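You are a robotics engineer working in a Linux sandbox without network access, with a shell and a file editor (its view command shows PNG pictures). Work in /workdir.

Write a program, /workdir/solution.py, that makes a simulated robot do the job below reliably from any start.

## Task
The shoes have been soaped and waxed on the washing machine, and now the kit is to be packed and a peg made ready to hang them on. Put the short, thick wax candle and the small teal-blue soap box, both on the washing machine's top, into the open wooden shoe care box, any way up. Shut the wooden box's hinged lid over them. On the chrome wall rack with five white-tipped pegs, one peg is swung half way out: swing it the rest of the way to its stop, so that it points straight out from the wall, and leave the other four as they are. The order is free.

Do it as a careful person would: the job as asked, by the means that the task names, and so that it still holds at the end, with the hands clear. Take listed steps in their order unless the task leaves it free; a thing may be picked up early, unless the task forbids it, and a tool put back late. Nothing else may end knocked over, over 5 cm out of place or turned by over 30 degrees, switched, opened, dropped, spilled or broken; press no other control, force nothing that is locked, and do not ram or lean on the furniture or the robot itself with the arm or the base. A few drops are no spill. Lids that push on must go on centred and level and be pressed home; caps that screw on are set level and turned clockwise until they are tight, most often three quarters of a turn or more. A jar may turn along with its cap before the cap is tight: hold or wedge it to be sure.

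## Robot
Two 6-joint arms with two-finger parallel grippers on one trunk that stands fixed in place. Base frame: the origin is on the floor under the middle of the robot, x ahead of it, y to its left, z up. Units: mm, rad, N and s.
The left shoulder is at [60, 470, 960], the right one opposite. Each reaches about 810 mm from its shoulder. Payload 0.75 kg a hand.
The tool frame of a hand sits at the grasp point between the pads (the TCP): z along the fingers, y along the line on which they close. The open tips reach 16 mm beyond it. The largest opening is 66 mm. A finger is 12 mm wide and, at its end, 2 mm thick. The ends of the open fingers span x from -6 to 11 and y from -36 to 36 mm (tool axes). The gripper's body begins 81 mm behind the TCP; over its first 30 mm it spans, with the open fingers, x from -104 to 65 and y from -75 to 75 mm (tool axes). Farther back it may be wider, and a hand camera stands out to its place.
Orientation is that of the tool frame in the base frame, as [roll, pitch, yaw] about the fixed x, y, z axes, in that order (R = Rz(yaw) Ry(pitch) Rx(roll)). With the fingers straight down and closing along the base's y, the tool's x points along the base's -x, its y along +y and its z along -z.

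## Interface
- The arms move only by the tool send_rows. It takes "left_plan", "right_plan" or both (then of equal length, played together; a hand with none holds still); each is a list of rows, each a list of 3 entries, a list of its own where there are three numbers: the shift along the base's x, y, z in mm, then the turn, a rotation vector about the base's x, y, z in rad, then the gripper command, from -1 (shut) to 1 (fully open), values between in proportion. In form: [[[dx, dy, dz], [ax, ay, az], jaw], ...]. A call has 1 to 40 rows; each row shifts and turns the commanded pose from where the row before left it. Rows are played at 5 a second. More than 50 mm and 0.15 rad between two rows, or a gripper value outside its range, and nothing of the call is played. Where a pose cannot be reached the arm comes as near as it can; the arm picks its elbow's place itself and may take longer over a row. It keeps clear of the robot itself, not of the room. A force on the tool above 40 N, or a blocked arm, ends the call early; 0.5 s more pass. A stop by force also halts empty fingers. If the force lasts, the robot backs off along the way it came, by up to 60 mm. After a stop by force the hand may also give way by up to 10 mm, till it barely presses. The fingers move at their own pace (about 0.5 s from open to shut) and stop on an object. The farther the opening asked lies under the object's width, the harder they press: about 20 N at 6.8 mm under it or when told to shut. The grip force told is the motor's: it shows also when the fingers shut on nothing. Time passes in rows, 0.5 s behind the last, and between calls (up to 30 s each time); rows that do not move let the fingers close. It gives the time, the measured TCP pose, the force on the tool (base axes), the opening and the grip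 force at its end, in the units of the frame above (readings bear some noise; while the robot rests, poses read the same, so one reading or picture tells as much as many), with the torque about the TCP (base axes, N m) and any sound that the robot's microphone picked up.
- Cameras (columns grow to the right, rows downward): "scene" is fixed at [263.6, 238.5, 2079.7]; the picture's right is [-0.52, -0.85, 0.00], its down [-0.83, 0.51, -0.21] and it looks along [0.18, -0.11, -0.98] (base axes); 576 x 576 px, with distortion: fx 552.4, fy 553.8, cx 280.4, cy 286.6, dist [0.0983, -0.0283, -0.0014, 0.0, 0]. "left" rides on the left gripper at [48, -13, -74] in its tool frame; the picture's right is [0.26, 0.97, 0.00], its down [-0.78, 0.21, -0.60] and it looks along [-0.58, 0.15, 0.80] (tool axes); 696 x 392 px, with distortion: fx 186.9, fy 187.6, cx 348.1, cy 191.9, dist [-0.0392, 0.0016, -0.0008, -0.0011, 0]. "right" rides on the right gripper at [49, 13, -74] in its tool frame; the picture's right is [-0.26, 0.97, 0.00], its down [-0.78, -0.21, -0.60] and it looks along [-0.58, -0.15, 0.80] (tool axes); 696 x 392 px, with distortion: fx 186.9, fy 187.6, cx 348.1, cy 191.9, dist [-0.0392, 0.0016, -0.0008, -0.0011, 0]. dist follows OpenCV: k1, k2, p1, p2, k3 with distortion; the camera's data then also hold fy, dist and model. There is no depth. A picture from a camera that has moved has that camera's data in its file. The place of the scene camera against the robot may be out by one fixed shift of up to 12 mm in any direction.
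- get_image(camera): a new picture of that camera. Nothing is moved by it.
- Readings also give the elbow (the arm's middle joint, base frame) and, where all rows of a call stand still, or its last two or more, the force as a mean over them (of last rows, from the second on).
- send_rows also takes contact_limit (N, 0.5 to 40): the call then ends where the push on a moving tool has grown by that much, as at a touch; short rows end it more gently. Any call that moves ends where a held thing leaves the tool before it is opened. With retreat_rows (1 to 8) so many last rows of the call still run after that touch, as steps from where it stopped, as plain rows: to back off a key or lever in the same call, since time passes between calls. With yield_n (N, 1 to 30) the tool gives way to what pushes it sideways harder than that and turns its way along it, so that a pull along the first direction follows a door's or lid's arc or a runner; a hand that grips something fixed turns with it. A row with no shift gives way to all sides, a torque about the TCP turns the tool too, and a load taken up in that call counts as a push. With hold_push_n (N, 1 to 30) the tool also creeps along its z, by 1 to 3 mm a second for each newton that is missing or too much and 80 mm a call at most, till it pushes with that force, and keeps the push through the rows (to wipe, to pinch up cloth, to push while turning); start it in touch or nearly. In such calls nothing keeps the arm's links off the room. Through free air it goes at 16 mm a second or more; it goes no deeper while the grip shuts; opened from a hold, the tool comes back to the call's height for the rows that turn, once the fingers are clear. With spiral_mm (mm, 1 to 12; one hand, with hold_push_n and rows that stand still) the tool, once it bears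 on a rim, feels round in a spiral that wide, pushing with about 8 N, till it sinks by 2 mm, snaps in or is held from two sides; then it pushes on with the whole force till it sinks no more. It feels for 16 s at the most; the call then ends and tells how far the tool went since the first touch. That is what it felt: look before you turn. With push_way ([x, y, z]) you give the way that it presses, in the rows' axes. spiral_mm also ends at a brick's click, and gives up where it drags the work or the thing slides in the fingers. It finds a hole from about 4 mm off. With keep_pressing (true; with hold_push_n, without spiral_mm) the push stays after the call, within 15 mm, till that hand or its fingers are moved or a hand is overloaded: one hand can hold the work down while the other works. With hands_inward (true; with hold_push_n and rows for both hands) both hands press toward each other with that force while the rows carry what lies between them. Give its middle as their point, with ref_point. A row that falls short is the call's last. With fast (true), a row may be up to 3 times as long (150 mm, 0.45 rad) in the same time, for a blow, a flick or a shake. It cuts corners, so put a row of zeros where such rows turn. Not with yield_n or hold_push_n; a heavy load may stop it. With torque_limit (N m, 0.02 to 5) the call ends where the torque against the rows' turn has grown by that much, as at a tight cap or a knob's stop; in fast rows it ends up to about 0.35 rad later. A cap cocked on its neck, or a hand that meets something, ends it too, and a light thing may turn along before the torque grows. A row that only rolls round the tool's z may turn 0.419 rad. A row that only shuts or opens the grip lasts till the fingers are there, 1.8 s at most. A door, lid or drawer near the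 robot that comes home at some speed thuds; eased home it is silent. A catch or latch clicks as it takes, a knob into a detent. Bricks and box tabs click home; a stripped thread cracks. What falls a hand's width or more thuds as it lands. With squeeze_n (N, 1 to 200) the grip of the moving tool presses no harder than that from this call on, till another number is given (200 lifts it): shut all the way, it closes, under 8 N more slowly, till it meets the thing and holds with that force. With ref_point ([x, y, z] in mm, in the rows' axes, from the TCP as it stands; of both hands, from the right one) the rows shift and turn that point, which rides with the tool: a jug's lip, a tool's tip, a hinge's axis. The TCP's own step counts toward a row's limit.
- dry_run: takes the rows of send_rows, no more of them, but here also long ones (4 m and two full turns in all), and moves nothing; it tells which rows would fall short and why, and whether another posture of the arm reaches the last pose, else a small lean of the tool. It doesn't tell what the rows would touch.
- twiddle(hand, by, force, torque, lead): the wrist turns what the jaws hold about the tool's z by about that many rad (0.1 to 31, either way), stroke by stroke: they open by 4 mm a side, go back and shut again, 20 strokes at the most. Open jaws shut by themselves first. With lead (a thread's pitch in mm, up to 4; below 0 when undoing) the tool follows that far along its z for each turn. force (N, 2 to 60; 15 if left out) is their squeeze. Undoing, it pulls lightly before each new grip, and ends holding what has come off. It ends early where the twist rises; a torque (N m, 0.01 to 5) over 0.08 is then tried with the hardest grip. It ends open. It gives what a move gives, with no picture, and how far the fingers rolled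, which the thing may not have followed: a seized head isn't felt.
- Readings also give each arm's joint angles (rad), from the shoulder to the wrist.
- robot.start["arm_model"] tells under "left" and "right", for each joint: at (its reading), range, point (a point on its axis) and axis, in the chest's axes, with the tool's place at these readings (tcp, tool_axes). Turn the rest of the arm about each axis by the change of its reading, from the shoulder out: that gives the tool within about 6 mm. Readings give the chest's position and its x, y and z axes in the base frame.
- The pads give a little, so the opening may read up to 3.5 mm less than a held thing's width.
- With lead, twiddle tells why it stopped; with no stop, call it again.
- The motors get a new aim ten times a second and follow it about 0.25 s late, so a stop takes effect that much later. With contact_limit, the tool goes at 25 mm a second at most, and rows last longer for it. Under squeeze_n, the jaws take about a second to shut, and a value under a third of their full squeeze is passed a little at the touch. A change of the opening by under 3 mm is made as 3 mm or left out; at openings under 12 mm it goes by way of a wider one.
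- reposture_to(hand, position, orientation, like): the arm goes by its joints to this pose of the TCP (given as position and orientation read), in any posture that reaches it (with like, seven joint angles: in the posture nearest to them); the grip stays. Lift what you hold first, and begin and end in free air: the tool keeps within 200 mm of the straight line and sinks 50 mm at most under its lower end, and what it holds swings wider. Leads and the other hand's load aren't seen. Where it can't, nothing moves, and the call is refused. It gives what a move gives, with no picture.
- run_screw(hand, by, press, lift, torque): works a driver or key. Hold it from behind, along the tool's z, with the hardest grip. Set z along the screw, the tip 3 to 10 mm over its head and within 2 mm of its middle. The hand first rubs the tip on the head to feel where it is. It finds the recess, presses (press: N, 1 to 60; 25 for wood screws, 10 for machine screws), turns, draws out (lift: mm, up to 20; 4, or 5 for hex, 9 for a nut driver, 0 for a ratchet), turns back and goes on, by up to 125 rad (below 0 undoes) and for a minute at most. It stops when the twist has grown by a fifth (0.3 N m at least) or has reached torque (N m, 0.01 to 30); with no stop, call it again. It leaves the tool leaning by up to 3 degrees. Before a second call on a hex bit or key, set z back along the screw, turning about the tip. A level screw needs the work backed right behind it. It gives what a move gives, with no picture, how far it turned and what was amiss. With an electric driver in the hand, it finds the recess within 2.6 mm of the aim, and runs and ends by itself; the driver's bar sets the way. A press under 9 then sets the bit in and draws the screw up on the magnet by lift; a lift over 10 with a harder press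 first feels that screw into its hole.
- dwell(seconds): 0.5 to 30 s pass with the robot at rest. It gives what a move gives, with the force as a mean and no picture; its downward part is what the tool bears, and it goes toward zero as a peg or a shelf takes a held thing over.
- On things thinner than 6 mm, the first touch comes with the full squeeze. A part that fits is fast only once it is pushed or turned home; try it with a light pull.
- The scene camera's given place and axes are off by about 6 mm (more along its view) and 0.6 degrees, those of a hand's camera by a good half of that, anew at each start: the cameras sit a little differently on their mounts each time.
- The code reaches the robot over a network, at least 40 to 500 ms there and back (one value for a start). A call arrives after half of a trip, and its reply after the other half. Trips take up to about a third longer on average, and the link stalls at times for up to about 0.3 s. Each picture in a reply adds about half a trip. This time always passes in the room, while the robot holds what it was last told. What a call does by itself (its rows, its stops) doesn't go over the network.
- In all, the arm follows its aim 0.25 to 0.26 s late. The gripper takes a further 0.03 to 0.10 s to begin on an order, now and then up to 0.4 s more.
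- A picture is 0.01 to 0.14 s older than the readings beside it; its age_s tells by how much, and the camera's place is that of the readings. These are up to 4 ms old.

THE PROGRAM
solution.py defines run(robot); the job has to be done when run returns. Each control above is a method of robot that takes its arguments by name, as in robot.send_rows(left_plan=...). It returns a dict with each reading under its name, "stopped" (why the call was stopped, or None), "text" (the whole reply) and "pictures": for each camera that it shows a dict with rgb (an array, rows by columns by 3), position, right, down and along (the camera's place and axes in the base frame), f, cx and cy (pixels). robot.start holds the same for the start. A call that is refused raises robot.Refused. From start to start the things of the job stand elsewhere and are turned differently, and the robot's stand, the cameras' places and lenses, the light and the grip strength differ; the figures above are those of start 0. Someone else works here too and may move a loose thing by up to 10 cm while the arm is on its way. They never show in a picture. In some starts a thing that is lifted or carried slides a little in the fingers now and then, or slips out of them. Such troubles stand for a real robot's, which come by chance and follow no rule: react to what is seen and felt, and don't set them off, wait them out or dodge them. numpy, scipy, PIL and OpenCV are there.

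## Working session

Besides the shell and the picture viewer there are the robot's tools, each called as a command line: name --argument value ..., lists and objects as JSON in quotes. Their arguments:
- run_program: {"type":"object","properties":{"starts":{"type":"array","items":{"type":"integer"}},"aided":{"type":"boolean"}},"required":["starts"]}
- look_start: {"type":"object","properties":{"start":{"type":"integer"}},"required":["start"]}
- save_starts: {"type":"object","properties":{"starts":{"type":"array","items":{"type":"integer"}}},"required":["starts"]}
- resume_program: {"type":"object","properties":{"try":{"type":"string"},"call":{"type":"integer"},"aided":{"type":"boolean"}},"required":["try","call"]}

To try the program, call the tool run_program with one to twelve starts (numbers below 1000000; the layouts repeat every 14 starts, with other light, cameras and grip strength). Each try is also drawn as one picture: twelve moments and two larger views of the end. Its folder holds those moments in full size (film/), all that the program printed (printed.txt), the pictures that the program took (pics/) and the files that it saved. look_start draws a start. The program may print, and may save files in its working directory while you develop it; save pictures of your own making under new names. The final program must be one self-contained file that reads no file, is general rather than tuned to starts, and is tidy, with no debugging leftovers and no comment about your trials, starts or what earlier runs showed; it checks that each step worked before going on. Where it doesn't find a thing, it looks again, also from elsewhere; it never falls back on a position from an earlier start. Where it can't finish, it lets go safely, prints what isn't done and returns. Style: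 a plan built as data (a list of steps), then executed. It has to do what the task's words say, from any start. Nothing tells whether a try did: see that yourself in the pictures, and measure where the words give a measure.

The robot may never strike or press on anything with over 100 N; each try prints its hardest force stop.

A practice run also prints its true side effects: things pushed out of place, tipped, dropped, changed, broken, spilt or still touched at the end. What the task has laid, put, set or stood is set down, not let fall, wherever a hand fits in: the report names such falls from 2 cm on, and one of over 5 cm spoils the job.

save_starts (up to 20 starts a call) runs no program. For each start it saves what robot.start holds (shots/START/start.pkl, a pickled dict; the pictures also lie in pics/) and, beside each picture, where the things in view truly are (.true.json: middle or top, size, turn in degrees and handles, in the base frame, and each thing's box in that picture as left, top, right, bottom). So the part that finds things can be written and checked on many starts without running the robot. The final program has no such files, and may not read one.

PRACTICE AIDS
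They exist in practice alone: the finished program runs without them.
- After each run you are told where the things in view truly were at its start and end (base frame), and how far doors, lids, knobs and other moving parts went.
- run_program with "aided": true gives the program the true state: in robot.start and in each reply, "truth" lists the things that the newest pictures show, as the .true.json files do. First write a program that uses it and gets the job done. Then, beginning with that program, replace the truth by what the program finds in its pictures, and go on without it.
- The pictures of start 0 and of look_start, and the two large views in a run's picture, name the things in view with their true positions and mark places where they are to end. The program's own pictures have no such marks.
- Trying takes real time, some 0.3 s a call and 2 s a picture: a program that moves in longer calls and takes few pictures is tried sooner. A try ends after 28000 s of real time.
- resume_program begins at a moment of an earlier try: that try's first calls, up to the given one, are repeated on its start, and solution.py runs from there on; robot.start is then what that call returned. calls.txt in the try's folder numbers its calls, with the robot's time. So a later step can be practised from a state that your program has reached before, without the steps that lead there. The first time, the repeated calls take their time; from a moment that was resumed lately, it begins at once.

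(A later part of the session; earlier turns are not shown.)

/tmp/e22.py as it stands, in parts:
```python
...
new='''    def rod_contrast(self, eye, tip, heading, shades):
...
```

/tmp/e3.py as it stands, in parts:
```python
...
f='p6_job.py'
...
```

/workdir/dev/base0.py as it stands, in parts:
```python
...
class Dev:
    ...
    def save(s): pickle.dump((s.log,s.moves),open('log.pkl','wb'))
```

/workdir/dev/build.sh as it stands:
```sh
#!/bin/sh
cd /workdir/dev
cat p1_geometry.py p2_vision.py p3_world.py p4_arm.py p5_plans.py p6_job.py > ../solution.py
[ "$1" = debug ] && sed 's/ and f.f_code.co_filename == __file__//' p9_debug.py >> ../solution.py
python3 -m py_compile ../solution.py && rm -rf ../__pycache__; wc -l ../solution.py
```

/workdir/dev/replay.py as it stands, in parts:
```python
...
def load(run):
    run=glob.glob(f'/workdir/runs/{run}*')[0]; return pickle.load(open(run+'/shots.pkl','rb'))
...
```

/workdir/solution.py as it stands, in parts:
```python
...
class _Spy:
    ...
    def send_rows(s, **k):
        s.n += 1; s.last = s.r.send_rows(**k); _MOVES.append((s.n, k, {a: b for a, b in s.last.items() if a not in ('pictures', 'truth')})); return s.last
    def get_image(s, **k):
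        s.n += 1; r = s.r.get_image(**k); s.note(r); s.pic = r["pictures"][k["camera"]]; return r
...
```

```bash
cd /workdir; for d in runs/020_* runs/014_*; do echo $d; grep -n "carry_peg<" $d/trace.txt | grep -v creep | sed 's/  */ /g' | cut -c1-170; done; cat dev/p9_debug.py
```

```text
runs/020_start60
89:86 t141 l carry_peg<g 20 [ 485. -67. 1166.] lag [ 5. 36.5 1.1] [ 0. -0.4 2.5] F [ 1. -2. 2.] w 0.0 stopped in row 17 (left hand): the held thing left the tool; the com
107:102 t168 r carry_peg<g 3 [ 467. -76. 1153.] lag [1.8 7.1 0.2] [0.2 0. 0.4] F [12. 10. 6.] w 9.4 
runs/020_start63
98:95 t158 l carry_peg<g 19 [ 465. -103. 1160.] lag [-18.9 -14.6 0.3] [-0. 0.4 -2.2] F [-26. 18. 0.] w 1.5 
138:132 t209 r carry_peg<g 1 [ 495. -113. 1166.] lag [ 0.4 -0.2 0.2] [ 0.3 -0.1 -0.1] F [-7. -6. 0.] w 6.8 
runs/020_start64
85:82 t141 l carry_peg<g 20 [ 481. -40. 1170.] lag [-1.4 -2. 1.3] [-0.5 0. -0.4] F [-18. 16. -1.] w 9.2 
runs/020_start65
110:106 t147 l carry_peg<g 20 [ 477. -43. 1166.] lag [-7.3 -4.5 0.2] [-0.1 -0.2 -0.6] F [-16. 19. 0.] w 9.5 
runs/020_start67
87:84 t143 l carry_peg<g 20 [ 487. -36. 1167.] lag [3.3 3.6 0.5] [ 0. -0.5 0.8] F [-10. 17. -0.] w 9.6 
runs/020_start68
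82:79 t120 l carry_peg<g 20 [ 483. -15. 1165.] lag [-1.5 2.1 5.6] [-0.1 -0.4 0.1] F [-11. 15. -0.] w 10.6 
runs/014_start60
147:138 t207 l carry_peg<g 7 [ 543. 86. 1160.] lag [5.8 3.8 1.2] [-0.1 -0.3 0.5] F [-0. 5. 0.] w 9.7 
runs/014_start61
100:97 t146 l carry_peg<g 21 [ 474. -37. 1161.] lag [1.5 3.5 6.5] [-0.5 -0.5 0.5] F [-11. 18. 1.] w 9.3 
runs/014_start62
80:77 t143 l carry_peg<g 20 [ 433. -32. 1159.] lag [3.3 3.4 2. ] [-1.3 0.7 0.4] F [-9. 17. -1.] w 9.6 
runs/014_start66
97:94 t137 l carry_peg<g 20 [ 479. -93. 1170.] lag [-1.3 -3.6 -2. ] [ 0. 0.1 -0.5] F [-15. 16. -0.] w 9.2 
runs/014_start68
88:85 t124 l carry_peg<g 20 [ 482. -19. 1165.] lag [-2.8 -0.8 5.9] [-0.4 -0.6 -0.2] F [-13. 14. -0.] w 10.8 
runs/014_start69
100:97 t142 l carry_peg<g 20 [ 483. -33. 1170.] lag [1. 0.5 0.8] [ 0. -0.1 0.3] F [-11. 16. 0.] w 9.8 
runs/014_start70
97:94 t157 l carry_peg<g 20 [ 490. -43. 1160.] lag [ 7.7 4.3 -1. ] [-0.3 0.3 1. ] F [-13. 17. 0.] w 9.5 
runs/014_start73
91:88 t171 l carry_peg<g 20 [ 480. -78. 1162.] lag [1.3 2.2 1.8] [-0.1 -0.3 0.5] F [-11. 18. 0.] w 9.9 
130:125 t228 r carry_peg<g 1 [ 483. -112. 1156.] lag [ 1.6 1.4 -0.5] [-0.1 0.1 0. ] F [-2. -2. 2.] w 9.0 


# ---------------------------------------------------------------- DEBUG
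import pickle as _pickle, time as _time, traceback as _tb
np.set_printoptions(precision=1, suppress=True, linewidth=200)
_LOG, _SHOTS, _TRUTH, _MOVES = open("trace.txt", "w"), [], {}, []
_NAMES = {"soap": "laundry soap box", "candle": "pillar candle", "box": "shoe care box"}
_T0 = _time.process_time()
def _say(*a): print(*a, file=_LOG, flush=True)
class _Spy:
    def __init__(s, robot): s.r, s.start, s.Refused, s.n = robot, robot.start, robot.Refused, 0; s.note(robot.start)
    def note(s, r):
        for t in r.get("truth") or []: _TRUTH[t["name"]] = t
    def send_rows(s, **k):
        s.n += 1; s.last = s.r.send_rows(**k); _MOVES.append((s.n, k, {a: b for a, b in s.last.items() if a not in ('pictures', 'truth')})); return s.last
    def get_image(s, **k):
        s.n += 1; r = s.r.get_image(**k); s.note(r); s.pic = r["pictures"][k["camera"]]; return r
_send = Arm.send
def _send2(self, rows, aim, **o):
    import sys
    f, who = sys._getframe(1), []
    while f and len(who) < 4:
        if f.f_code.co_name not in ("play", "follow", "slide", "attempt", "run", "_run2") and f.f_code.co_filename == __file__: who.append(f.f_code.co_name)
        f = f.f_back
    st = _send(self, rows, aim, **o); r = self.robot.last; m = aim.to(self.read)
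    extra = [l for l in r["text"].split("\n") if l and not l.startswith(("left", "right", "chest", "t:"))]
    _say(self.robot.n, f"t{r['t']:.0f}", self.side[0], "<".join(who[:2]), len(rows), self.pose.p.round(0), "lag", m[:3], m[3:] / DEG, "F", np.array(r[self.side + "_force"]).round(0), "w", self.width, st or "", *extra)
    return st
Arm.send = _send2
_shoot = Job.shoot
def _shoot2(self, camera, picture=None):
    shot = _shoot(self, camera, picture)
    arm = self.arms.get(camera)
    _SHOTS.append(dict(n=self.robot.n, camera=camera, picture=picture or self.robot.pic, world=self.world.clone(), mount=shot.mount, tool=shot.tool, shades=shot.shades(self.world), truth=dict(_TRUTH)))
    return shot
Job.shoot = _shoot2
_look = Job.look
def _look2(self, *a, **k):
    shot = _look(self, *a, **k); w = self.world; s = ""
    _SHOTS[-1]["after"] = w.clone()
    for n in ("box",) + THINGS:
        if n in w.known:
            s += f" {n}{'+' if n in self.seen else '-'}{w.clone().fit(shot, n, (3,)):.2f}"
            s += f"{w[n][:2] - _TRUTH[_NAMES[n]]['centre'][:2]}" if _NAMES[n] in _TRUTH else f"{w[n][:2].round(0)}"
            if n != "box" and w.rests[n][2, 2] < 0.5: s += "LYING"
    _say(self.robot.n, "LOOK", shot.view.camera, f"top{w['top']:.0f} lid{w['lid'] / DEG:.0f}" + s, f"cpu{_time.process_time() - _T0:.0f}")
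    return shot
Job.look = _look2
def _wrap(cls, name, show):
    f = getattr(cls, name)
    def g(self, *a, **k):
        r = f(self, *a, **k); _say("  ", name, show(self, r)); return r
    setattr(cls, name, g)
_wrap(World, "measure_peg", lambda s, r: (r, s["peg"][:3], round(s["peg"][3] / DEG, 1), round(getattr(s, "dbg", -1), 2), _TRUTH.get("second towel arm", {}).get("now")))
_wrap(Job, "find_peg", lambda s, r: (s.world["peg"][:3], round(s.world["peg"][3] / DEG, 1)))
_wrap(Job, "carry_peg", lambda s, r: (r, s.world["peg"][:3], round(s.world["peg"][3] / DEG, 1)))
_wrap(World, "follow_peg", lambda s, r: r)
_wrap(World, "find_lid", lambda s, r: (r, round(s["lid"] / DEG, 1)))
_attempt = Job.attempt
def _attempt2(self, action, *a):
    r = _attempt(self, action, *a)
    if not r: _say("TROUBLE in", action.__name__, a); print("  at call", self.robot.n)
    return r
Job.attempt = _attempt2
_run = run
def run(robot):
    try: _run(_Spy(robot))
    finally:
        for s in _SHOTS:
            for k in ("world", "after"):
                if k in s: s[k] = s[k].__dict__
            for k in ("mount", "tool"): s[k] = s[k] and tuple(s[k])
            s["shades"] = [(b.name, b.shape.corners, tuple(b.pose)) for b in s["shades"]]
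            s["picture"] = {k: v for k, v in s["picture"].items()}
        _pickle.dump(({a: b for a, b in robot.start.items() if a not in ("pictures", "truth")}, _MOVES), open("moves.pkl", "wb"))
        _pickle.dump(_SHOTS, open("shots.pkl", "wb"))
```

```bash
cd /workdir; ls runs/020_start63*; sed -n 90,98p runs/020_start63*/calls.txt | cut -c1-600
```

```text
calls.txt
film
film.png
moves.pkl
pics
printed.txt
shots.pkl
solution.py
trace.txt
90 147.6 s get_image
91 149.6 s send_rows
92 149.8 s get_image
93 151.6 s send_rows
94 153.1 s send_rows
95 157.7 s send_rows
96 158.8 s send_rows
97 159.9 s send_rows
98 161.2 s send_rows
```

```bash
cd /workdir/dev; cat > /tmp/cmd.py <<'E'
import pickle,sys,numpy as np
np.set_printoptions(precision=1,suppress=True,linewidth=200)
from scipy.spatial.transform import Rotation as Ro
run,a,b=sys.argv[1],int(sys.argv[2]),int(sys.argv[3])
st,mv=pickle.load(open(f'/workdir/runs/{run}/moves.pkl','rb'))
cmd={s:(np.array(st[s+'_position'],float),Ro.from_euler('xyz',st[s+'_orientation'])) for s in('left','right')}
for n,k,r in mv:
    s='left' if 'left_plan' in k else 'right'
    p,R=cmd[s]
    for row in k[s+'_plan']:
        p=p+row[0]; R=Ro.from_rotvec(row[1])*R
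    rp,rR=np.array(r[s+'_position']),Ro.from_euler('xyz',r[s+'_orientation'])
    if r['stopped']: p,R=rp,rR
    cmd[s]=(p,R)
    if a<=n<=b: print(n,s[0],rp,'cmd-read',p-rp,np.degrees((R*rR.inv()).as_rotvec()),'F',np.array(r[s+'_force']),'q',np.degrees(r[s+'_joint angles']),r['stopped'] or '')
E
python3 /tmp/cmd.py 020_start63 76 100; python3 /tmp/cmd.py 020_start64 70 84; cat lagfit.py | head -60
```

```text
76 l [326.7 185.2 999.2] cmd-read [-2.5  1.7 -8.8] [-0.1 -1.  -0.1] F [ 0.  -1.2  7.3] q [ 47.6  -1.    0.  103.8  -1.6  64.7   2. ] 
77 l [326.8 185.1 997.3] cmd-read [-2.6  1.9 -8.9] [-0.1 -1.  -0.1] F [ 0.7 -0.6  6.7] q [ 47.6  -0.9   0.  104.2  -1.6  64.2   2. ] 
78 l [327.  185.  996.1] cmd-read [-2.8  2.  -9.8] [-0.1 -1.  -0.1] F [ 1.  -0.4  7.2] q [ 47.6  -0.8   0.  104.3  -1.6  64.    2. ] 
79 l [327.3 184.7 994.8] cmd-read [ -3.1   2.3 -10.5] [-0.1 -0.9 -0.1] F [ 0.9 -2.3  9.8] q [ 47.6  -0.8   0.  104.5  -1.6  63.6   2. ] 
80 l [327.8 184.2 994.8] cmd-read [ -3.6   2.8 -12.5] [ 0.1 -0.6 -0.2] F [ 5.  -3.8 17.5] q [ 47.6  -0.8   0.  104.5  -1.6  63.3   2. ] 
81 l [ 316.4  197.  1042.3] cmd-read [-2.8  1.5  8.3] [-1.8 -2.4 -0.4] F [ 1.7 -0.2 -8.3] q [47.6 -3.8  0.  98.5 -1.6 75.   2. ] 
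82 l [ 315.6  196.5 1043.6] cmd-read [-2.  2.  7.] [-1.6 -2.5 -0.2] F [ 2.8 -1.9 -6.9] q [47.6 -3.9  0.  98.4 -1.4 75.1  1.7] 
83 l [ 324.3  345.1 1209.6] cmd-read [-7.5  7.   3.4] [-0.5 -2.5  0.1] F [ 0.9 -2.8 -9.4] q [ 26.3 -22.8   0.   86.8  -1.5  91.2  -9. ] 
86 l [ 517.5  225.5 1176.9] cmd-read [-0.3  4.7 -7.9] [0.2 0.1 0.9] F [-0.5 -0.2  4.8] q [ 13.8   0.    0.  104.9 104.7  41.6 -21.7] 
88 l [ 536.9  185.2 1157.3] cmd-read [-3.2 -1.  -0.2] [ 0.  -0.8  0.1] F [-14.    5.3  -2. ] q [ 17.7   7.7   0.   99.  106.9  41.6 -23.2] 
89 l [ 536.8  179.5 1162.1] cmd-read [-3.4 -0.9 -1.4] [ 0.2 -0.9  0.1] F [-13.7   5.   -1.9] q [ 18.    8.4   0.   97.7 107.1  42.7 -23.4] 
91 l [ 556.   145.9 1160.6] cmd-read [-2.2 -0.4 -1.9] [ 0.2 -0.8  0.5] F [-15.4   7.4  -3. ] q [ 21.3  14.1   0.   90.2 107.1  39.5 -22.3] 
93 l [ 571.1  122.8 1159.4] cmd-read [-2.8  1.2 -1. ] [ 0.2 -0.9  0.7] F [-15.4   8.4  -3.6] q [ 23.4  18.4   0.   84.  105.9  37.1 -20.2] 
94 l [ 572.2  122.2 1160.5] cmd-read [-3.9  1.8 -2.1] [ 0.1 -0.8  0.3] F [-10.8   5.8   0.6] q [ 23.5  18.5   0.   83.7 106.   36.6 -20.3] 
95 l [ 464.8 -103.4 1160.1] cmd-read [16.1 14.8 -1.4] [-0.1 -1.3  2.7] F [-26.2  17.5   0. ] q [45.7 36.7  0.  53.9 89.7 33.7  0.4] 
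96 l [ 464.5 -105.8 1160.1] cmd-read [16.4 15.3 -1.3] [-0.3 -1.4  2.8] F [-27.   19.1   0.3] q [45.9 37.1  0.  53.  88.9 33.7  1.3] 
97 l [ 464.3 -107.  1159.8] cmd-read [16.6 14.6 -1. ] [-0.2 -1.4  2.7] F [-20.6  13.5  -0.3] q [45.9 37.4  0.  52.6 88.8 33.6  1.5] 
98 l [ 464.2 -109.3 1160. ] cmd-read [16.6 15.  -1.1] [ 0.1 -1.3  2.7] F [-25.8  18.8   0.6] q [46.1 37.9  0.  51.9 89.1 33.5  1.4] 
99 l [ 464.2 -111.2 1160.1] cmd-read [16.6 15.1 -1.2] [ 0.1 -1.3  2.6] F [-27.6  18.3  -0.6] q [46.3 38.3  0.  51.3 88.8 33.4  1.7] 
100 l [ 463.6 -113.6 1160. ] cmd-read [17.2 15.6 -1.1] [ 0.  -1.2  2.9] F [-28.   18.6   0. ] q [46.4 38.9  0.  50.1 87.9 33.6  2.6] 
70 l [ 325.6  344.5 1212.3] cmd-read [-6.3  3.6 -1.7] [-0.8 -0.7  0. ] F [ 8.8 -6.4 10.2] q [ 25.4 -22.1   0.   85.7  -0.1  92.   -8.7] 
73 l [ 512.5  276.7 1176.4] cmd-read [-0.9  0.7 -5.8] [-0.9  0.   0.6] F [ 3.1 -0.1  6.6] q [  6.6  -3.1   0.  110.5 107.8  47.6 -21.8] 
75 l [ 536.   239.  1164.5] cmd-read [ 0.4 -2.4  1.9] [-0.9 -1.2 -0.2] F [-15.    4.9  -3.2] q [ 11.7   2.9   0.  104.5 108.6  43.3 -23.5] 
76 l [ 540.   235.3 1169.8] cmd-read [-1.  -2.1  3. ] [-1.3 -1.3 -0.6] F [-15.4   3.4  -3. ] q [ 11.9   3.8   0.  102.7 108.3  43.6 -23.6] 
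78 l [ 561.2  205.5 1169.8] cmd-read [-0.2 -1.6  2.3] [-1.5 -1.1 -0.2] F [-15.6   5.8  -4. ] q [ 15.3   9.1   0.   96.  108.7  40.7 -23.2] 
80 l [ 578.4  183.7 1168.2] cmd-read [-1.5 -1.4  2.7] [-1.1 -1.  -0.1] F [-16.5   8.   -4.3] q [ 17.5  13.4   0.   90.7 110.1  38.6 -23.4] 
81 l [ 579.4  183.3 1169.3] cmd-read [-2.5 -1.   1.6] [-0.8 -0.9 -0.2] F [-12.2   5.8   0.3] q [ 17.6  13.6   0.   90.4 110.6  38.6 -23.8] 
82 l [ 480.6  -39.8 1169.8] cmd-read [0.5 0.3 1.3] [-1.1 -0.6  0.2] F [-17.5  15.5  -0.6] q [ 40.7  26.8   0.   70.2 102.6  35.1 -13.6] 
83 l [ 480.4  -41.8 1169.8] cmd-read [0.6 0.3 1.3] [-0.9 -0.6  0.1] F [-17.3  15.4  -0.5] q [ 40.9  27.1   0.   69.7 102.4  35.  -13.4] 
84 l [ 480.   -43.9 1169.6] cmd-read [1.  0.4 1.5] [-1.3 -0.8  0.2] F [-19.3  15.2  -0.7] q [ 41.   27.4   0.   68.9 100.8  35.  -11.7] 
import pickle,sys,glob,numpy as np
from base0 import fk,ik,Rot
np.set_printoptions(precision=1,suppress=True,linewidth=200)
def data(run,width):
    st,M=pickle.load(open(glob.glob(f'/workdir/runs/{run}*')[0]+'/moves.pkl','rb')); h='left'
    p=np.array(st[h+'_position']); R=Rot.from_euler('xyz',st[h+'_orientation']).as_matrix(); q=ik(h,p,R); b=np.zeros(6); out=[]
    for n,k,r in M:
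        if h+'_plan' not in k: continue
        if r['stopped'] or 'hold_push_n' in k: break
        for d,w,_ in k[h+'_plan']:
            p=p+d; R=Rot.from_rotvec(w).as_matrix()@R; q1=ik(h,p,R)
            if q1 is None: return out
            b=np.clip(b+(q1-q)/width,-1,1); q=q1
        out.append((n,q,b.copy(),np.delete(r[h+'_joint angles'],2)-q))
    return out
if __name__=='__main__':
  for run in sys.argv[1:]:
    for width in(0.005,0.01,0.02):
        D=data(run,width); B=np.array([d[2] for d in D]); E=1000*np.array([d[3] for d in D]); s=''
        for j in range(6):
            A=np.c_[B[:,j],np.ones(len(B))]; c=np.linalg.lstsq(A,E[:,j],rcond=None)[0]; s+=f' | f{-c[0]:.1f} m{c[1]:.1f} sd{E[:,j].std():.1f}>{(E[:,j]-A@c).std():.1f}'
        print(run,width,len(D),s)
```

```bash
cd /workdir/dev; grep -n "PEG_RADIUS\|TIP_RADIUS\|PEG_LENGTH\|^PAD\|PAD =" p1_geometry.py p3_world.py | head; python3 - <<'E'
import pickle,json
st,mv=pickle.load(open('/workdir/runs/020_start63/moves.pkl','rb'))
k=[m for m in mv if m[0]==95][0][1]
open('/workdir/solution.py','w').write('''
from PIL import Image
ROWS=%r
def run(robot):
    for i,(a,b) in enumerate([(0,6),(6,9),(9,12),(12,15),(15,19)]):
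        r=robot.send_rows(left_plan=ROWS[a:b])
        print(b,r["left_position"],r["left_width"],r["left_force"],r["stopped"])
        Image.fromarray(robot.get_image(camera="left")["pictures"]["left"]["rgb"]).save(f"x{i}.png")
'''%k['left_plan'])
E
```

```text
p1_geometry.py:208:PEG_LENGTH, PEG_RADIUS, TIP_RADIUS = 350.0, 5.7, 8.0
p1_geometry.py:210:PEG = block((-9, PEG_LENGTH), (-8, 8), (-8, 8), 50)
p1_geometry.py:212:                for x, radius in ((-6.5, 6), (-4.5, TIP_RADIUS), (4.5, TIP_RADIUS), (6.5, 6))])
p1_geometry.py:216:FINGERTIP, PAD = np.array([4.5, 0.0, 16.0]), np.array([4.0, 0.0, 0.0])
p3_world.py:91:        pivot = Pose(np.array([PEG_LENGTH, 0, 0]), np.eye(3))
```

resume_program --try "020_start63" --call 94 --aided true

```text
start 63: the program ran to its end; ended at 163 s after 10 calls; force stops 0; side effects: swing rail arm2 is still touched; picture: runs/021_start63/film.png
truly, at the start (base frame, mm): pillar candle middle [387.0, 312.0, 875.0], turned -107.0 degrees; shoe care box middle [420.0, 135.0, 910.0], turned -180.0 degrees; laundry soap box middle [477.0, 282.0, 880.0], turned 98.0 degrees; shoe care box lid middle [420.0, 40.0, 1046.0], turned to 100.0 degrees (shut 0.0, open 100.0); second towel arm middle [704.0, 6.0, 1165.0], turned to 45.0 degrees (shut 0.0, open 95.0); floor rag middle [420.0, 499.0, 862.0], its own corners [[423.0, 526.0, 853.0], [490.0, 408.0, 853.0], [287.0, 513.0, 855.0], [466.0, 619.0, 856.0]], 55% lying open; water heater knob middle [630.0, -360.0, 1230.0], turned to 0.0 degrees (shut 0.0, open 130.0); washing machine program dial middle [256.0, 385.0, 776.0], turned to 0.0 degrees (shut 0.0, open 315.0); washing machine soap drawer middle [347.0, 566.0, 770.0], slid to 0.0 (shut 0.0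, open 200.0)
truly, at the end (base frame, mm): shoe care box middle [420.0, 135.0, 910.0], turned -180.0 degrees; shoe care box lid middle [420.0, 136.0, 974.0], turned to -0.0 degrees (shut 0.0, open 100.0); second towel arm middle [661.0, -85.0, 1165.0], turned to 84.3 degrees (shut 0.0, open 95.0); water heater knob middle [630.0, -360.0, 1230.0], turned to 0.0 degrees (shut 0.0, open 130.0); spark button middle [640.0, -490.0, 1230.0], slid to -0.0 (shut 0.0, open 3.0); middle towel arm middle [810.0, 50.0, 1210.0], turned to 0.0 degrees (shut 0.0, open 95.0); lowest towel arm middle [810.0, 50.0, 1120.0], turned to 0.0 degrees (shut 0.0, open 95.0); fourth towel arm middle [810.0, 50.0, 1255.0], turned to 0.0 degrees (shut 0.0, open 95.0); top towel arm middle [810.0, 50.0, 1300.0], turned to 0.0 degrees (shut 0.0, open 95.0)
truly, parts that move: shoe care box lid turns from 0 (shut) to 100 (open) degrees: 100 at the start, -0 to 100 on the way, -0 at the end; second towel arm turns from 0 (shut) to 95 (open) degrees: 45 at the start, 44.9 to 84.3 on the way, 84.3 at the end; water heater knob turns from 0 (shut) to 130 (open) degrees: 0 at the start, 0 to 0 on the way, 0 at the end; washing machine program dial turns from 0 (shut) to 315 (open) degrees: 0 at the start, 0 to 0 on the way, 0 at the end; washing machine soap drawer slides from 0 (shut) to 200 (open) mm: 0 at the start, 0 to 0 on the way, 0 at the end; lowest towel arm turns from 0 (shut) to 95 (open) degrees: 0 at the start, 0 to 0 on the way, 0 at the end; middle towel arm turns from 0 (shut) to 95 (open) degrees: 0 at the start, 0 to 0 on the way, 0 at the end; fourth towel arm turns from 0 (shut) to 95 (open) degrees: 0 at the start, 0 to 0 on the way, 0 at the end
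6 [534.7, 73.7, 1160.7] 6.0 [-18.7, 14.1, 0.1] None
9 [507.3, 28.3, 1160.5] 4.5 [-25.1, 17.4, 0.7] None
12 [488.3, -11.4, 1160.6] 4.0 [-23.5, 17.8, -0.5] None
15 [473.2, -57.7, 1160.3] 2.0 [-25.9, 18.0, 0.1] None
19 [464.7, -102.7, 1160.2] 1.5 [-26.1, 18.9, 0.7] None
```

```bash
cd /workdir/runs/021_start63; ls; python3 - <<'E'
from PIL import Image
import glob
fs=sorted(glob.glob('/workdir/runs/020_start63/pics/*'))
print([f.split('/')[-1] for f in fs if f.endswith('png')][-14:])
ims=[Image.open(f'x{i}.png').crop((150,60,550,392)) for i in range(5)]
import os
p=[f for f in fs if f.endswith('left.png') and os.path.basename(f).startswith('092')]
if p: ims=[Image.open(p[0]).crop((150,60,550,392))]+ims
M=Image.new('RGB',(1200,664))
for i,im in enumerate(ims): M.paste(im,(i%3*400,i//3*332))
M.save('/tmp/a.png')
E
```

```text
calls.txt
film
film.png
pics
printed.txt
solution.py
x0.png
x1.png
x2.png
x3.png
x4.png
['053_scene.png', '054_left.png', '069_left.png', '073_scene.png', '104_left.png', '105_scene.png', '107_left.png', '111_left.png', '113_left.png', '145_scene.png', '150_right.png', '153_right.png', '155_right.png', '184_scene.png']
```

View /tmp/a.png

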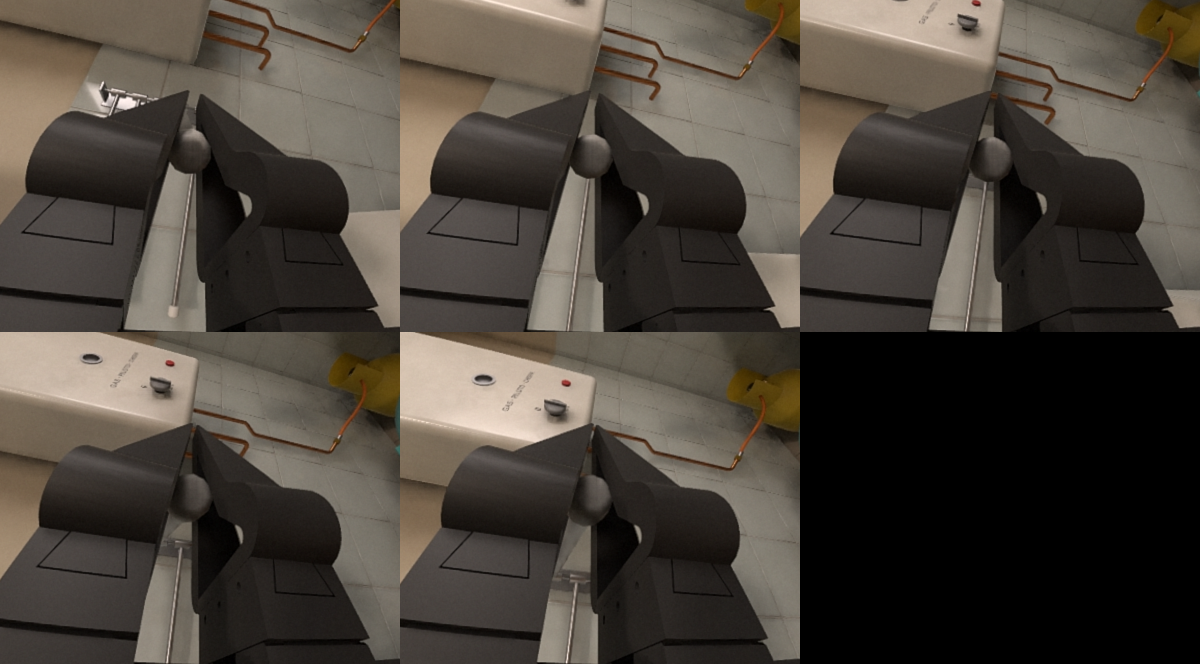

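```bash
cd /workdir/dev; ./build.sh debug
```

```text
1598 ../solution.py
```

run_program --starts '[74,75,76,77,78,79,80]'

```text
start 74: the program ran to its end; ended at 186 s after 123 calls; force stops 1, the hardest at 40 N; side effects: none; picture: runs/022_start74/film.png
truly, at the start (base frame, mm): pillar candle middle [299.0, 308.0, 875.0], turned 96.0 degrees; shoe care box middle [507.0, 179.0, 910.0], turned 162.0 degrees; laundry soap box middle [398.0, 325.0, 880.0], turned 0.0 degrees; shoe care box lid middle [478.0, 89.0, 1046.0], turned to 100.0 degrees (shut 0.0, open 100.0); second towel arm middle [704.0, 6.0, 1165.0], turned to 45.0 degrees (shut 0.0, open 95.0); floor rag middle [420.0, 499.0, 862.0], its own corners [[423.0, 526.0, 853.0], [490.0, 408.0, 853.0], [287.0, 513.0, 855.0], [466.0, 619.0, 856.0]], 55% lying open; spark button middle [640.0, -490.0, 1230.0], slid to -0.0 (shut 0.0, open 3.0); water heater knob middle [630.0, -360.0, 1230.0], turned to 0.0 degrees (shut 0.0, open 130.0); washing machine program dial middle [256.0, 385.0, 776.0], turned to 0.0 degrees (shut 0.0, open 315.0); washing machine soap drawer middle [347.0, 566.0, 770.0], slid to 0.0 (shut 0.0, open 200.0); washing powder bag middle [668.0, 530.0, 955.0], turned -90.0 degrees
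truly, at the end (base frame, mm): shoe care box middle [507.0, 179.0, 910.0], turned 162.0 degrees; shoe care box lid middle [507.0, 180.0, 974.0], turned to -0.0 degrees (shut 0.0, open 100.0); second towel arm middle [661.0, -113.0, 1165.0], turned to 95.0 degrees (shut 0.0, open 95.0); floor rag middle [420.0, 499.0, 862.0], its own corners [[423.0, 526.0, 853.0], [490.0, 408.0, 853.0], [287.0, 513.0, 855.0], [466.0, 619.0, 856.0]], 55% lying open; spark button middle [640.0, -490.0, 1230.0], slid to -0.0 (shut 0.0, open 3.0); water heater knob middle [630.0, -360.0, 1230.0], turned to 0.0 degrees (shut 0.0, open 130.0); washing machine program dial middle [256.0, 385.0, 776.0], turned to 0.0 degrees (shut 0.0, open 315.0); washing machine soap drawer middle [347.0, 566.0, 770.0], slid to 0.0 (shut 0.0, open 200.0)
truly, parts that move: shoe care box lid turns from 0 (shut) to 100 (open) degrees: 100 at the start, -0 to 100 on the way, -0 at the end; second towel arm turns from 0 (shut) to 95 (open) degrees: 45 at the start, 45 to 95 on the way, 95 at the end; spark button slides from 0 (shut) to 3 (open) mm: -0 at the start, -0 to -0 on the way, -0 at the end; water heater knob turns from 0 (shut) to 130 (open) degrees: 0 at the start, 0 to 0 on the way, 0 at the end; washing machine program dial turns from 0 (shut) to 315 (open) degrees: 0 at the start, 0 to 0 on the way, 0 at the end; washing machine soap drawer slides from 0 (shut) to 200 (open) mm: 0 at the start, 0 to 0 on the way, 0 at the end; washing machine power button slides from 0 (shut) to 2 (open) mm: -0 at the start, -0 to -0 on the way, -0 at the end; washing machine start button slides from 0 (shut) to 2 (open) mm: -0 at the start, -0 to -0 on the way, -0 at the end
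All done.

start 75: the program ran to its end; ended at 196 s after 126 calls; force stops 0; side effects: none; picture: runs/022_start75/film.png
truly, at the start (base frame, mm): pillar candle middle [307.0, 343.0, 875.0], turned 40.0 degrees; shoe care box middle [391.0, 220.0, 910.0], turned 180.0 degrees; laundry soap box middle [444.0, 339.0, 880.0], turned 174.0 degrees; shoe care box lid middle [391.0, 125.0, 1046.0], turned to 100.0 degrees (shut 0.0, open 100.0); second towel arm middle [704.0, 56.0, 1165.0], turned to 45.0 degrees (shut 0.0, open 95.0); floor rag middle [420.0, 549.0, 862.0], its own corners [[423.0, 576.0, 853.0], [490.0, 458.0, 853.0], [287.0, 563.0, 855.0], [466.0, 669.0, 856.0]], 55% lying open; water heater knob middle [630.0, -310.0, 1230.0], turned to 0.0 degrees (shut 0.0, open 130.0); washing machine program dial middle [256.0, 435.0, 776.0], turned to 0.0 degrees (shut 0.0, open 315.0); washing machine soap drawer middle [347.0, 616.0, 770.0], slid to 0.0 (shut 0.0, open 200.0); washing machine power button middle [264.0, 280.0, 760.0], slid to -0.0 (shut 0.0, open 2.0); washing powder bag middle [671.0, 580.0, 955.0], turned -90.0 degrees
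truly, at the end (base frame, mm): shoe care box middle [391.0, 220.0, 910.0], turned 180.0 degrees; shoe care box lid middle [391.0, 221.0, 974.0], turned to -0.0 degrees (shut 0.0, open 100.0); second towel arm middle [661.0, -63.0, 1165.0], turned to 95.0 degrees (shut 0.0, open 95.0); floor rag middle [420.0, 549.0, 862.0], its own corners [[423.0, 576.0, 853.0], [490.0, 458.0, 853.0], [287.0, 563.0, 855.0], [466.0, 669.0, 856.0]], 55% lying open; spark button middle [640.0, -440.0, 1230.0], slid to -0.0 (shut 0.0, open 3.0); water heater knob middle [630.0, -310.0, 1230.0], turned to 0.0 degrees (shut 0.0, open 130.0); washing machine program dial middle [256.0, 435.0, 776.0], turned to 0.0 degrees (shut 0.0, open 315.0)
truly, parts that move: shoe care box lid turns from 0 (shut) to 100 (open) degrees: 100 at the start, -0 to 100 on the way, -0 at the end; second towel arm turns from 0 (shut) to 95 (open) degrees: 45 at the start, 44.9 to 95 on the way, 95 at the end; water heater knob turns from 0 (shut) to 130 (open) degrees: 0 at the start, 0 to 0 on the way, 0 at the end; washing machine program dial turns from 0 (shut) to 315 (open) degrees: 0 at the start, 0 to 0 on the way, 0 at the end; washing machine soap drawer slides from 0 (shut) to 200 (open) mm: 0 at the start, 0 to 0 on the way, 0 at the end; washing machine power button slides from 0 (shut) to 2 (open) mm: -0 at the start, -0 to -0 on the way, -0 at the end; washing machine start button slides from 0 (shut) to 2 (open) mm: -0 at the start, -0 to -0 on the way, -0 at the end; lowest towel arm turns from 0 (shut) to 95 (open) degrees: 0 at the start, 0 to 0 on the way, 0 at the end
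All done.

start 76: the program ran to its end; ended at 219 s after 135 calls; force stops 0; side effects: none; picture: runs/022_start76/film.png
truly, at the start (base frame, mm): pillar candle middle [279.0, 379.0, 875.0], turned -137.0 degrees; shoe care box middle [370.0, 192.0, 910.0], turned 180.0 degrees; laundry soap box middle [436.0, 337.0, 880.0], turned -74.0 degrees; shoe care box lid middle [370.0, 97.0, 1046.0], turned to 100.0 degrees (shut 0.0, open 100.0); second towel arm middle [654.0, 56.0, 1165.0], turned to 45.0 degrees (shut 0.0, open 95.0); spark button middle [590.0, -440.0, 1230.0], slid to -0.0 (shut 0.0, open 3.0); floor rag middle [370.0, 549.0, 862.0], its own corners [[373.0, 576.0, 853.0], [440.0, 458.0, 853.0], [237.0, 563.0, 855.0], [416.0, 669.0, 856.0]], 55% lying open; water heater knob middle [580.0, -310.0, 1230.0], turned to 0.0 degrees (shut 0.0, open 130.0); washing machine program dial middle [206.0, 435.0, 776.0], turned to 0.0 degrees (shut 0.0, open 315.0); washing machine soap drawer middle [297.0, 616.0, 770.0], slid to 0.0 (shut 0.0, open 200.0); washing powder bag middle [650.0, 552.0, 955.0], turned -90.0 degrees
truly, at the end (base frame, mm): shoe care box middle [370.0, 192.0, 910.0], turned -180.0 degrees; shoe care box lid middle [370.0, 193.0, 974.0], turned to -0.0 degrees (shut 0.0, open 100.0); second towel arm middle [611.0, -63.0, 1165.0], turned to 95.0 degrees (shut 0.0, open 95.0); spark button middle [590.0, -440.0, 1230.0], slid to -0.0 (shut 0.0, open 3.0); water heater knob middle [580.0, -310.0, 1230.0], turned to 0.0 degrees (shut 0.0, open 130.0); floor rag middle [370.0, 549.0, 862.0], its own corners [[373.0, 576.0, 853.0], [440.0, 458.0, 853.0], [237.0, 563.0, 855.0], [416.0, 669.0, 856.0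]], 55% lying open; washing machine program dial middle [206.0, 435.0, 776.0], turned to 0.0 degrees (shut 0.0, open 315.0); washing powder bag middle [650.0, 552.0, 955.0], turned -90.0 degrees; washing machine soap drawer middle [297.0, 616.0, 770.0], slid to 0.0 (shut 0.0, open 200.0)
truly, parts that move: shoe care box lid turns from 0 (shut) to 100 (open) degrees: 100 at the start, -0 to 100 on the way, -0 at the end; second towel arm turns from 0 (shut) to 95 (open) degrees: 45 at the start, 44.9 to 95 on the way, 95 at the end; spark button slides from 0 (shut) to 3 (open) mm: -0 at the start, -0 to -0 on the way, -0 at the end; water heater knob turns from 0 (shut) to 130 (open) degrees: 0 at the start, 0 to 0 on the way, 0 at the end; washing machine program dial turns from 0 (shut) to 315 (open) degrees: 0 at the start, 0 to 0 on the way, 0 at the end; washing machine soap drawer slides from 0 (shut) to 200 (open) mm: 0 at the start, 0 to 0 on the way, 0 at the end; lowest towel arm turns from 0 (shut) to 95 (open) degrees: 0 at the start, 0 to 0 on the way, 0 at the end; middle towel arm turns from 0 (shut) to 95 (open) degrees: 0 at the start, 0 to 0 on the way, 0 at the end
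Trouble: the soap slipped out of the fingers.
  at call 16
All done.

start 77: the program ran to its end; ended at 171 s after 116 calls; force stops 0; side effects: none; picture: runs/022_start77/film.png
truly, at the start (base frame, mm): pillar candle middle [387.0, 312.0, 875.0], turned -107.0 degrees; shoe care box middle [420.0, 135.0, 910.0], turned -180.0 degrees; laundry soap box middle [477.0, 282.0, 880.0], turned 98.0 degrees; shoe care box lid middle [420.0, 40.0, 1046.0], turned to 100.0 degrees (shut 0.0, open 100.0); second towel arm middle [704.0, 6.0, 1165.0], turned to 45.0 degrees (shut 0.0, open 95.0); floor rag middle [420.0, 499.0, 862.0], its own corners [[423.0, 526.0, 853.0], [490.0, 408.0, 853.0], [287.0, 513.0, 855.0], [466.0, 619.0, 856.0]], 55% lying open; water heater knob middle [630.0, -360.0, 1230.0], turned to 0.0 degrees (shut 0.0, open 130.0); washing machine program dial middle [256.0, 385.0, 776.0], turned to 0.0 degrees (shut 0.0, open 315.0); washing machine soap drawer middle [347.0, 566.0, 770.0], slid to 0.0 (shut 0.0, open 200.0)
truly, at the end (base frame, mm): shoe care box middle [420.0, 135.0, 910.0], turned -180.0 degrees; shoe care box lid middle [420.0, 136.0, 974.0], turned to -0.0 degrees (shut 0.0, open 100.0); second towel arm middle [660.0, -110.0, 1165.0], turned to 93.9 degrees (shut 0.0, open 95.0); floor rag middle [420.0, 499.0, 862.0], its own corners [[423.0, 526.0, 853.0], [490.0, 408.0, 853.0], [287.0, 513.0, 855.0], [466.0, 619.0, 856.0]], 55% lying open; water heater knob middle [630.0, -360.0, 1230.0], turned to 0.0 degrees (shut 0.0, open 130.0); washing machine program dial middle [256.0, 385.0, 776.0], turned to 0.0 degrees (shut 0.0, open 315.0); washing machine soap drawer middle [347.0,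 566.0, 770.0], slid to 0.0 (shut 0.0, open 200.0)
truly, parts that move: shoe care box lid turns from 0 (shut) to 100 (open) degrees: 100 at the start, -0 to 100 on the way, -0 at the end; second towel arm turns from 0 (shut) to 95 (open) degrees: 45 at the start, 45 to 93.9 on the way, 93.9 at the end; water heater knob turns from 0 (shut) to 130 (open) degrees: 0 at the start, 0 to 0 on the way, 0 at the end; washing machine program dial turns from 0 (shut) to 315 (open) degrees: 0 at the start, 0 to 0 on the way, 0 at the end; washing machine soap drawer slides from 0 (shut) to 200 (open) mm: 0 at the start, 0 to 0 on the way, 0 at the end; lowest towel arm turns from 0 (shut) to 95 (open) degrees: 0 at the start, 0 to 0 on the way, 0 at the end; middle towel arm turns from 0 (shut) to 95 (open) degrees: 0 at the start, 0 to 0 on the way, 0 at the end; fourth towel arm turns from 0 (shut) to 95 (open) degrees: 0 at the start, 0 to 0 on the way, 0 at the end
Trouble: the candle is no longer under the hand.
  at call 37
All done.

start 78: the program ran to its end; ended at 184 s after 108 calls; force stops 1, the hardest at 40 N; side effects: none; picture: runs/022_start78/film.png
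truly, at the start (base frame, mm): pillar candle middle [322.0, 374.0, 875.0], turned -180.0 degrees; shoe care box middle [423.0, 229.0, 910.0], turned -16.0 degrees; laundry soap box middle [410.0, 375.0, 880.0], turned 0.0 degrees; shoe care box lid middle [449.0, 320.0, 1046.0], turned to 100.0 degrees (shut 0.0, open 100.0); second towel arm middle [704.0, 56.0, 1165.0], turned to 45.0 degrees (shut 0.0, open 95.0); floor rag middle [420.0, 549.0, 862.0], its own corners [[423.0, 576.0, 853.0], [490.0, 458.0, 853.0], [287.0, 563.0, 855.0], [466.0, 669.0, 856.0]], 55% lying open; spark button middle [640.0, -440.0, 1230.0], slid to -0.0 (shut 0.0, open 3.0); water heater knob middle [630.0, -310.0, 1230.0], turned to 0.0 degrees (shut 0.0, open 130.0); washing machine program dial middle [256.0, 435.0, 776.0], turned to 0.0 degrees (shut 0.0, open 315.0); washing machine soap drawer middle [347.0, 616.0, 770.0], slid to 0.0 (shut 0.0, open 200.0)
truly, at the end (base frame, mm): shoe care box middle [423.0, 229.0, 910.0], turned -16.0 degrees; shoe care box lid middle [423.0, 228.0, 974.0], turned to -0.0 degrees (shut 0.0, open 100.0); second towel arm middle [661.0, -63.0, 1165.0], turned to 95.0 degrees (shut 0.0, open 95.0); floor rag middle [420.0, 549.0, 862.0], its own corners [[423.0, 576.0, 853.0], [490.0, 458.0, 853.0], [287.0, 563.0, 855.0], [466.0, 669.0, 856.0]], 55% lying open; spark button middle [640.0, -440.0, 1230.0], slid to -0.0 (shut 0.0, open 3.0); water heater knob middle [630.0, -310.0, 1230.0], turned to 0.0 degrees (shut 0.0, open 130.0); washing machine program dial middle [256.0, 435.0, 776.0], turned to 0.0 degrees (shut 0.0, open 315.0); washing machine soap drawer middle [347.0, 616.0, 770.0], slid to 0.0 (shut 0.0, open 200.0)
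truly, parts that move: shoe care box lid turns from 0 (shut) to 100 (open) degrees: 100 at the start, -0 to 100 on the way, -0 at the end; second towel arm turns from 0 (shut) to 95 (open) degrees: 45 at the start, 45 to 95 on the way, 95 at the end; spark button slides from 0 (shut) to 3 (open) mm: -0 at the start, -0 to -0 on the way, -0 at the end; water heater knob turns from 0 (shut) to 130 (open) degrees: 0 at the start, 0 to 0 on the way, 0 at the end; washing machine program dial turns from 0 (shut) to 315 (open) degrees: 0 at the start, 0 to 0 on the way, 0 at the end; washing machine soap drawer slides from 0 (shut) to 200 (open) mm: 0 at the start, 0 to 0 on the way, 0 at the end; washing machine start button slides from 0 (shut) to 2 (open) mm: -0 at the start, -0 to -0 on the way, -0 at the end; lowest towel arm turns from 0 (shut) to 95 (open) degrees: 0 at the start, 0 to 0 on the way, 0 at the end
All done.

start 79: the program ran to its end; ended at 174 s after 120 calls; force stops 0; side effects: none; picture: runs/022_start79/film.png
truly, at the start (base frame, mm): pillar candle middle [319.0, 322.0, 875.0], turned 22.0 degrees; shoe care box middle [420.0, 186.0, 910.0], turned -180.0 degrees; laundry soap box middle [430.0, 362.0, 880.0], turned -155.0 degrees; shoe care box lid middle [420.0, 91.0, 1046.0], turned to 100.0 degrees (shut 0.0, open 100.0); second towel arm middle [704.0, 56.0, 1165.0], turned to 45.0 degrees (shut 0.0, open 95.0); floor rag middle [420.0, 549.0, 862.0], its own corners [[423.0, 576.0, 853.0], [490.0, 458.0, 853.0], [287.0, 563.0, 855.0], [466.0, 669.0, 856.0]], 55% lying open; spark button middle [640.0, -440.0, 1230.0], slid to -0.0 (shut 0.0, open 3.0); water heater knob middle [630.0, -310.0, 1230.0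], turned to 0.0 degrees (shut 0.0, open 130.0); washing machine program dial middle [256.0, 435.0, 776.0], turned to 0.0 degrees (shut 0.0, open 315.0); washing machine soap drawer middle [347.0, 616.0, 770.0], slid to 0.0 (shut 0.0, open 200.0)
truly, at the end (base frame, mm): shoe care box middle [420.0, 186.0, 910.0], turned -180.0 degrees; shoe care box lid middle [420.0, 187.0, 974.0], turned to -0.0 degrees (shut 0.0, open 100.0); second towel arm middle [661.0, -63.0, 1165.0], turned to 95.0 degrees (shut 0.0, open 95.0); spark button middle [640.0, -440.0, 1230.0], slid to -0.0 (shut 0.0, open 3.0); floor rag middle [420.0, 549.0, 862.0], its own corners [[423.0, 576.0, 853.0], [490.0, 458.0, 853.0], [287.0, 563.0, 855.0], [466.0, 669.0, 856.0]], 55% lying open; water heater knob middle [630.0, -310.0, 1230.0], turned to 0.0 degrees (shut 0.0, open 130.0); washing machine program dial middle [256.0, 435.0, 776.0], turned to 0.0 degrees (shut 0.0, open 315.0); washing machine soap drawer middle [347.0, 616.0, 770.0], slid to 0.0 (shut 0.0, open 200.0)
truly, parts that move: shoe care box lid turns from 0 (shut) to 100 (open) degrees: 100 at the start, -0 to 100 on the way, -0 at the end; second towel arm turns from 0 (shut) to 95 (open) degrees: 45 at the start, 44.9 to 95 on the way, 95 at the end; spark button slides from 0 (shut) to 3 (open) mm: -0 at the start, -0 to -0 on the way, -0 at the end; water heater knob turns from 0 (shut) to 130 (open) degrees: 0 at the start, 0 to 0 on the way, 0 at the end; washing machine program dial turns from 0 (shut) to 315 (open) degrees: 0 at the start, 0 to 0 on the way, 0 at the end; washing machine soap drawer slides from 0 (shut) to 200 (open) mm: 0 at the start, 0 to 0 on the way, 0 at the end; lowest towel arm turns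 from 0 (shut) to 95 (open) degrees: 0 at the start, 0 to 0 on the way, 0 at the end; middle towel arm turns from 0 (shut) to 95 (open) degrees: 0 at the start, 0 to 0 on the way, 0 at the end
All done.

start 80: the program ran to its end; ended at 187 s after 131 calls; force stops 0; side effects: none; picture: runs/022_start80/film.png
truly, at the start (base frame, mm): pillar candle middle [324.0, 343.0, 875.0], turned 166.0 degrees; shoe care box middle [392.0, 153.0, 910.0], turned -177.0 degrees; laundry soap box middle [474.0, 282.0, 880.0], turned -13.0 degrees; shoe care box lid middle [397.0, 59.0, 1046.0], turned to 100.0 degrees (shut 0.0, open 100.0); second towel arm middle [704.0, 6.0, 1165.0], turned to 45.0 degrees (shut 0.0, open 95.0); floor rag middle [420.0, 499.0, 862.0], its own corners [[423.0, 526.0, 853.0], [490.0, 408.0, 853.0], [287.0, 513.0, 855.0], [466.0, 619.0, 856.0]], 55% lying open; washing machine program dial middle [256.0, 385.0, 776.0], turned to 0.0 degrees (shut 0.0, open 315.0); washing machine soap drawer middle [347.0, 566.0, 770.0], slid to 0.0 (shut 0.0, open 200.0)
truly, at the end (base frame, mm): shoe care box middle [392.0, 153.0, 910.0], turned -177.0 degrees; shoe care box lid middle [392.0, 154.0, 974.0], turned to -0.0 degrees (shut 0.0, open 100.0); second towel arm middle [661.0, -113.0, 1165.0], turned to 95.0 degrees (shut 0.0, open 95.0); floor rag middle [420.0, 499.0, 862.0], its own corners [[423.0, 526.0, 853.0], [490.0, 408.0, 853.0], [287.0, 513.0, 855.0], [466.0, 619.0, 856.0]], 55% lying open; washing machine program dial middle [256.0, 385.0, 776.0], turned to 0.0 degrees (shut 0.0, open 315.0); washing machine soap drawer middle [347.0, 566.0, 770.0], slid to 0.0 (shut 0.0, open 200.0)
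truly, parts that move: shoe care box lid turns from 0 (shut) to 100 (open) degrees: 100 at the start, -0 to 100 on the way, -0 at the end; second towel arm turns from 0 (shut) to 95 (open) degrees: 45 at the start, 45 to 95 on the way, 95 at the end; washing machine program dial turns from 0 (shut) to 315 (open) degrees: 0 at the start, 0 to 0 on the way, 0 at the end; washing machine soap drawer slides from 0 (shut) to 200 (open) mm: 0 at the start, 0 to 0 on the way, 0 at the end; washing machine start button slides from 0 (shut) to 2 (open) mm: -0 at the start, -0 to -0 on the way, -0 at the end; middle towel arm turns from 0 (shut) to 95 (open) degrees: 0 at the start, 0 to 0 on the way, 0 at the end; lowest towel arm turns from 0 (shut) to 95 (open) degrees: 0 at the start, 0 to 0 on the way, 0 at the end; fourth towel arm turns from 0 (shut) to 95 (open) degrees: 0 at the start, 0 to 0 on the way, 0 at the end
All done.
```

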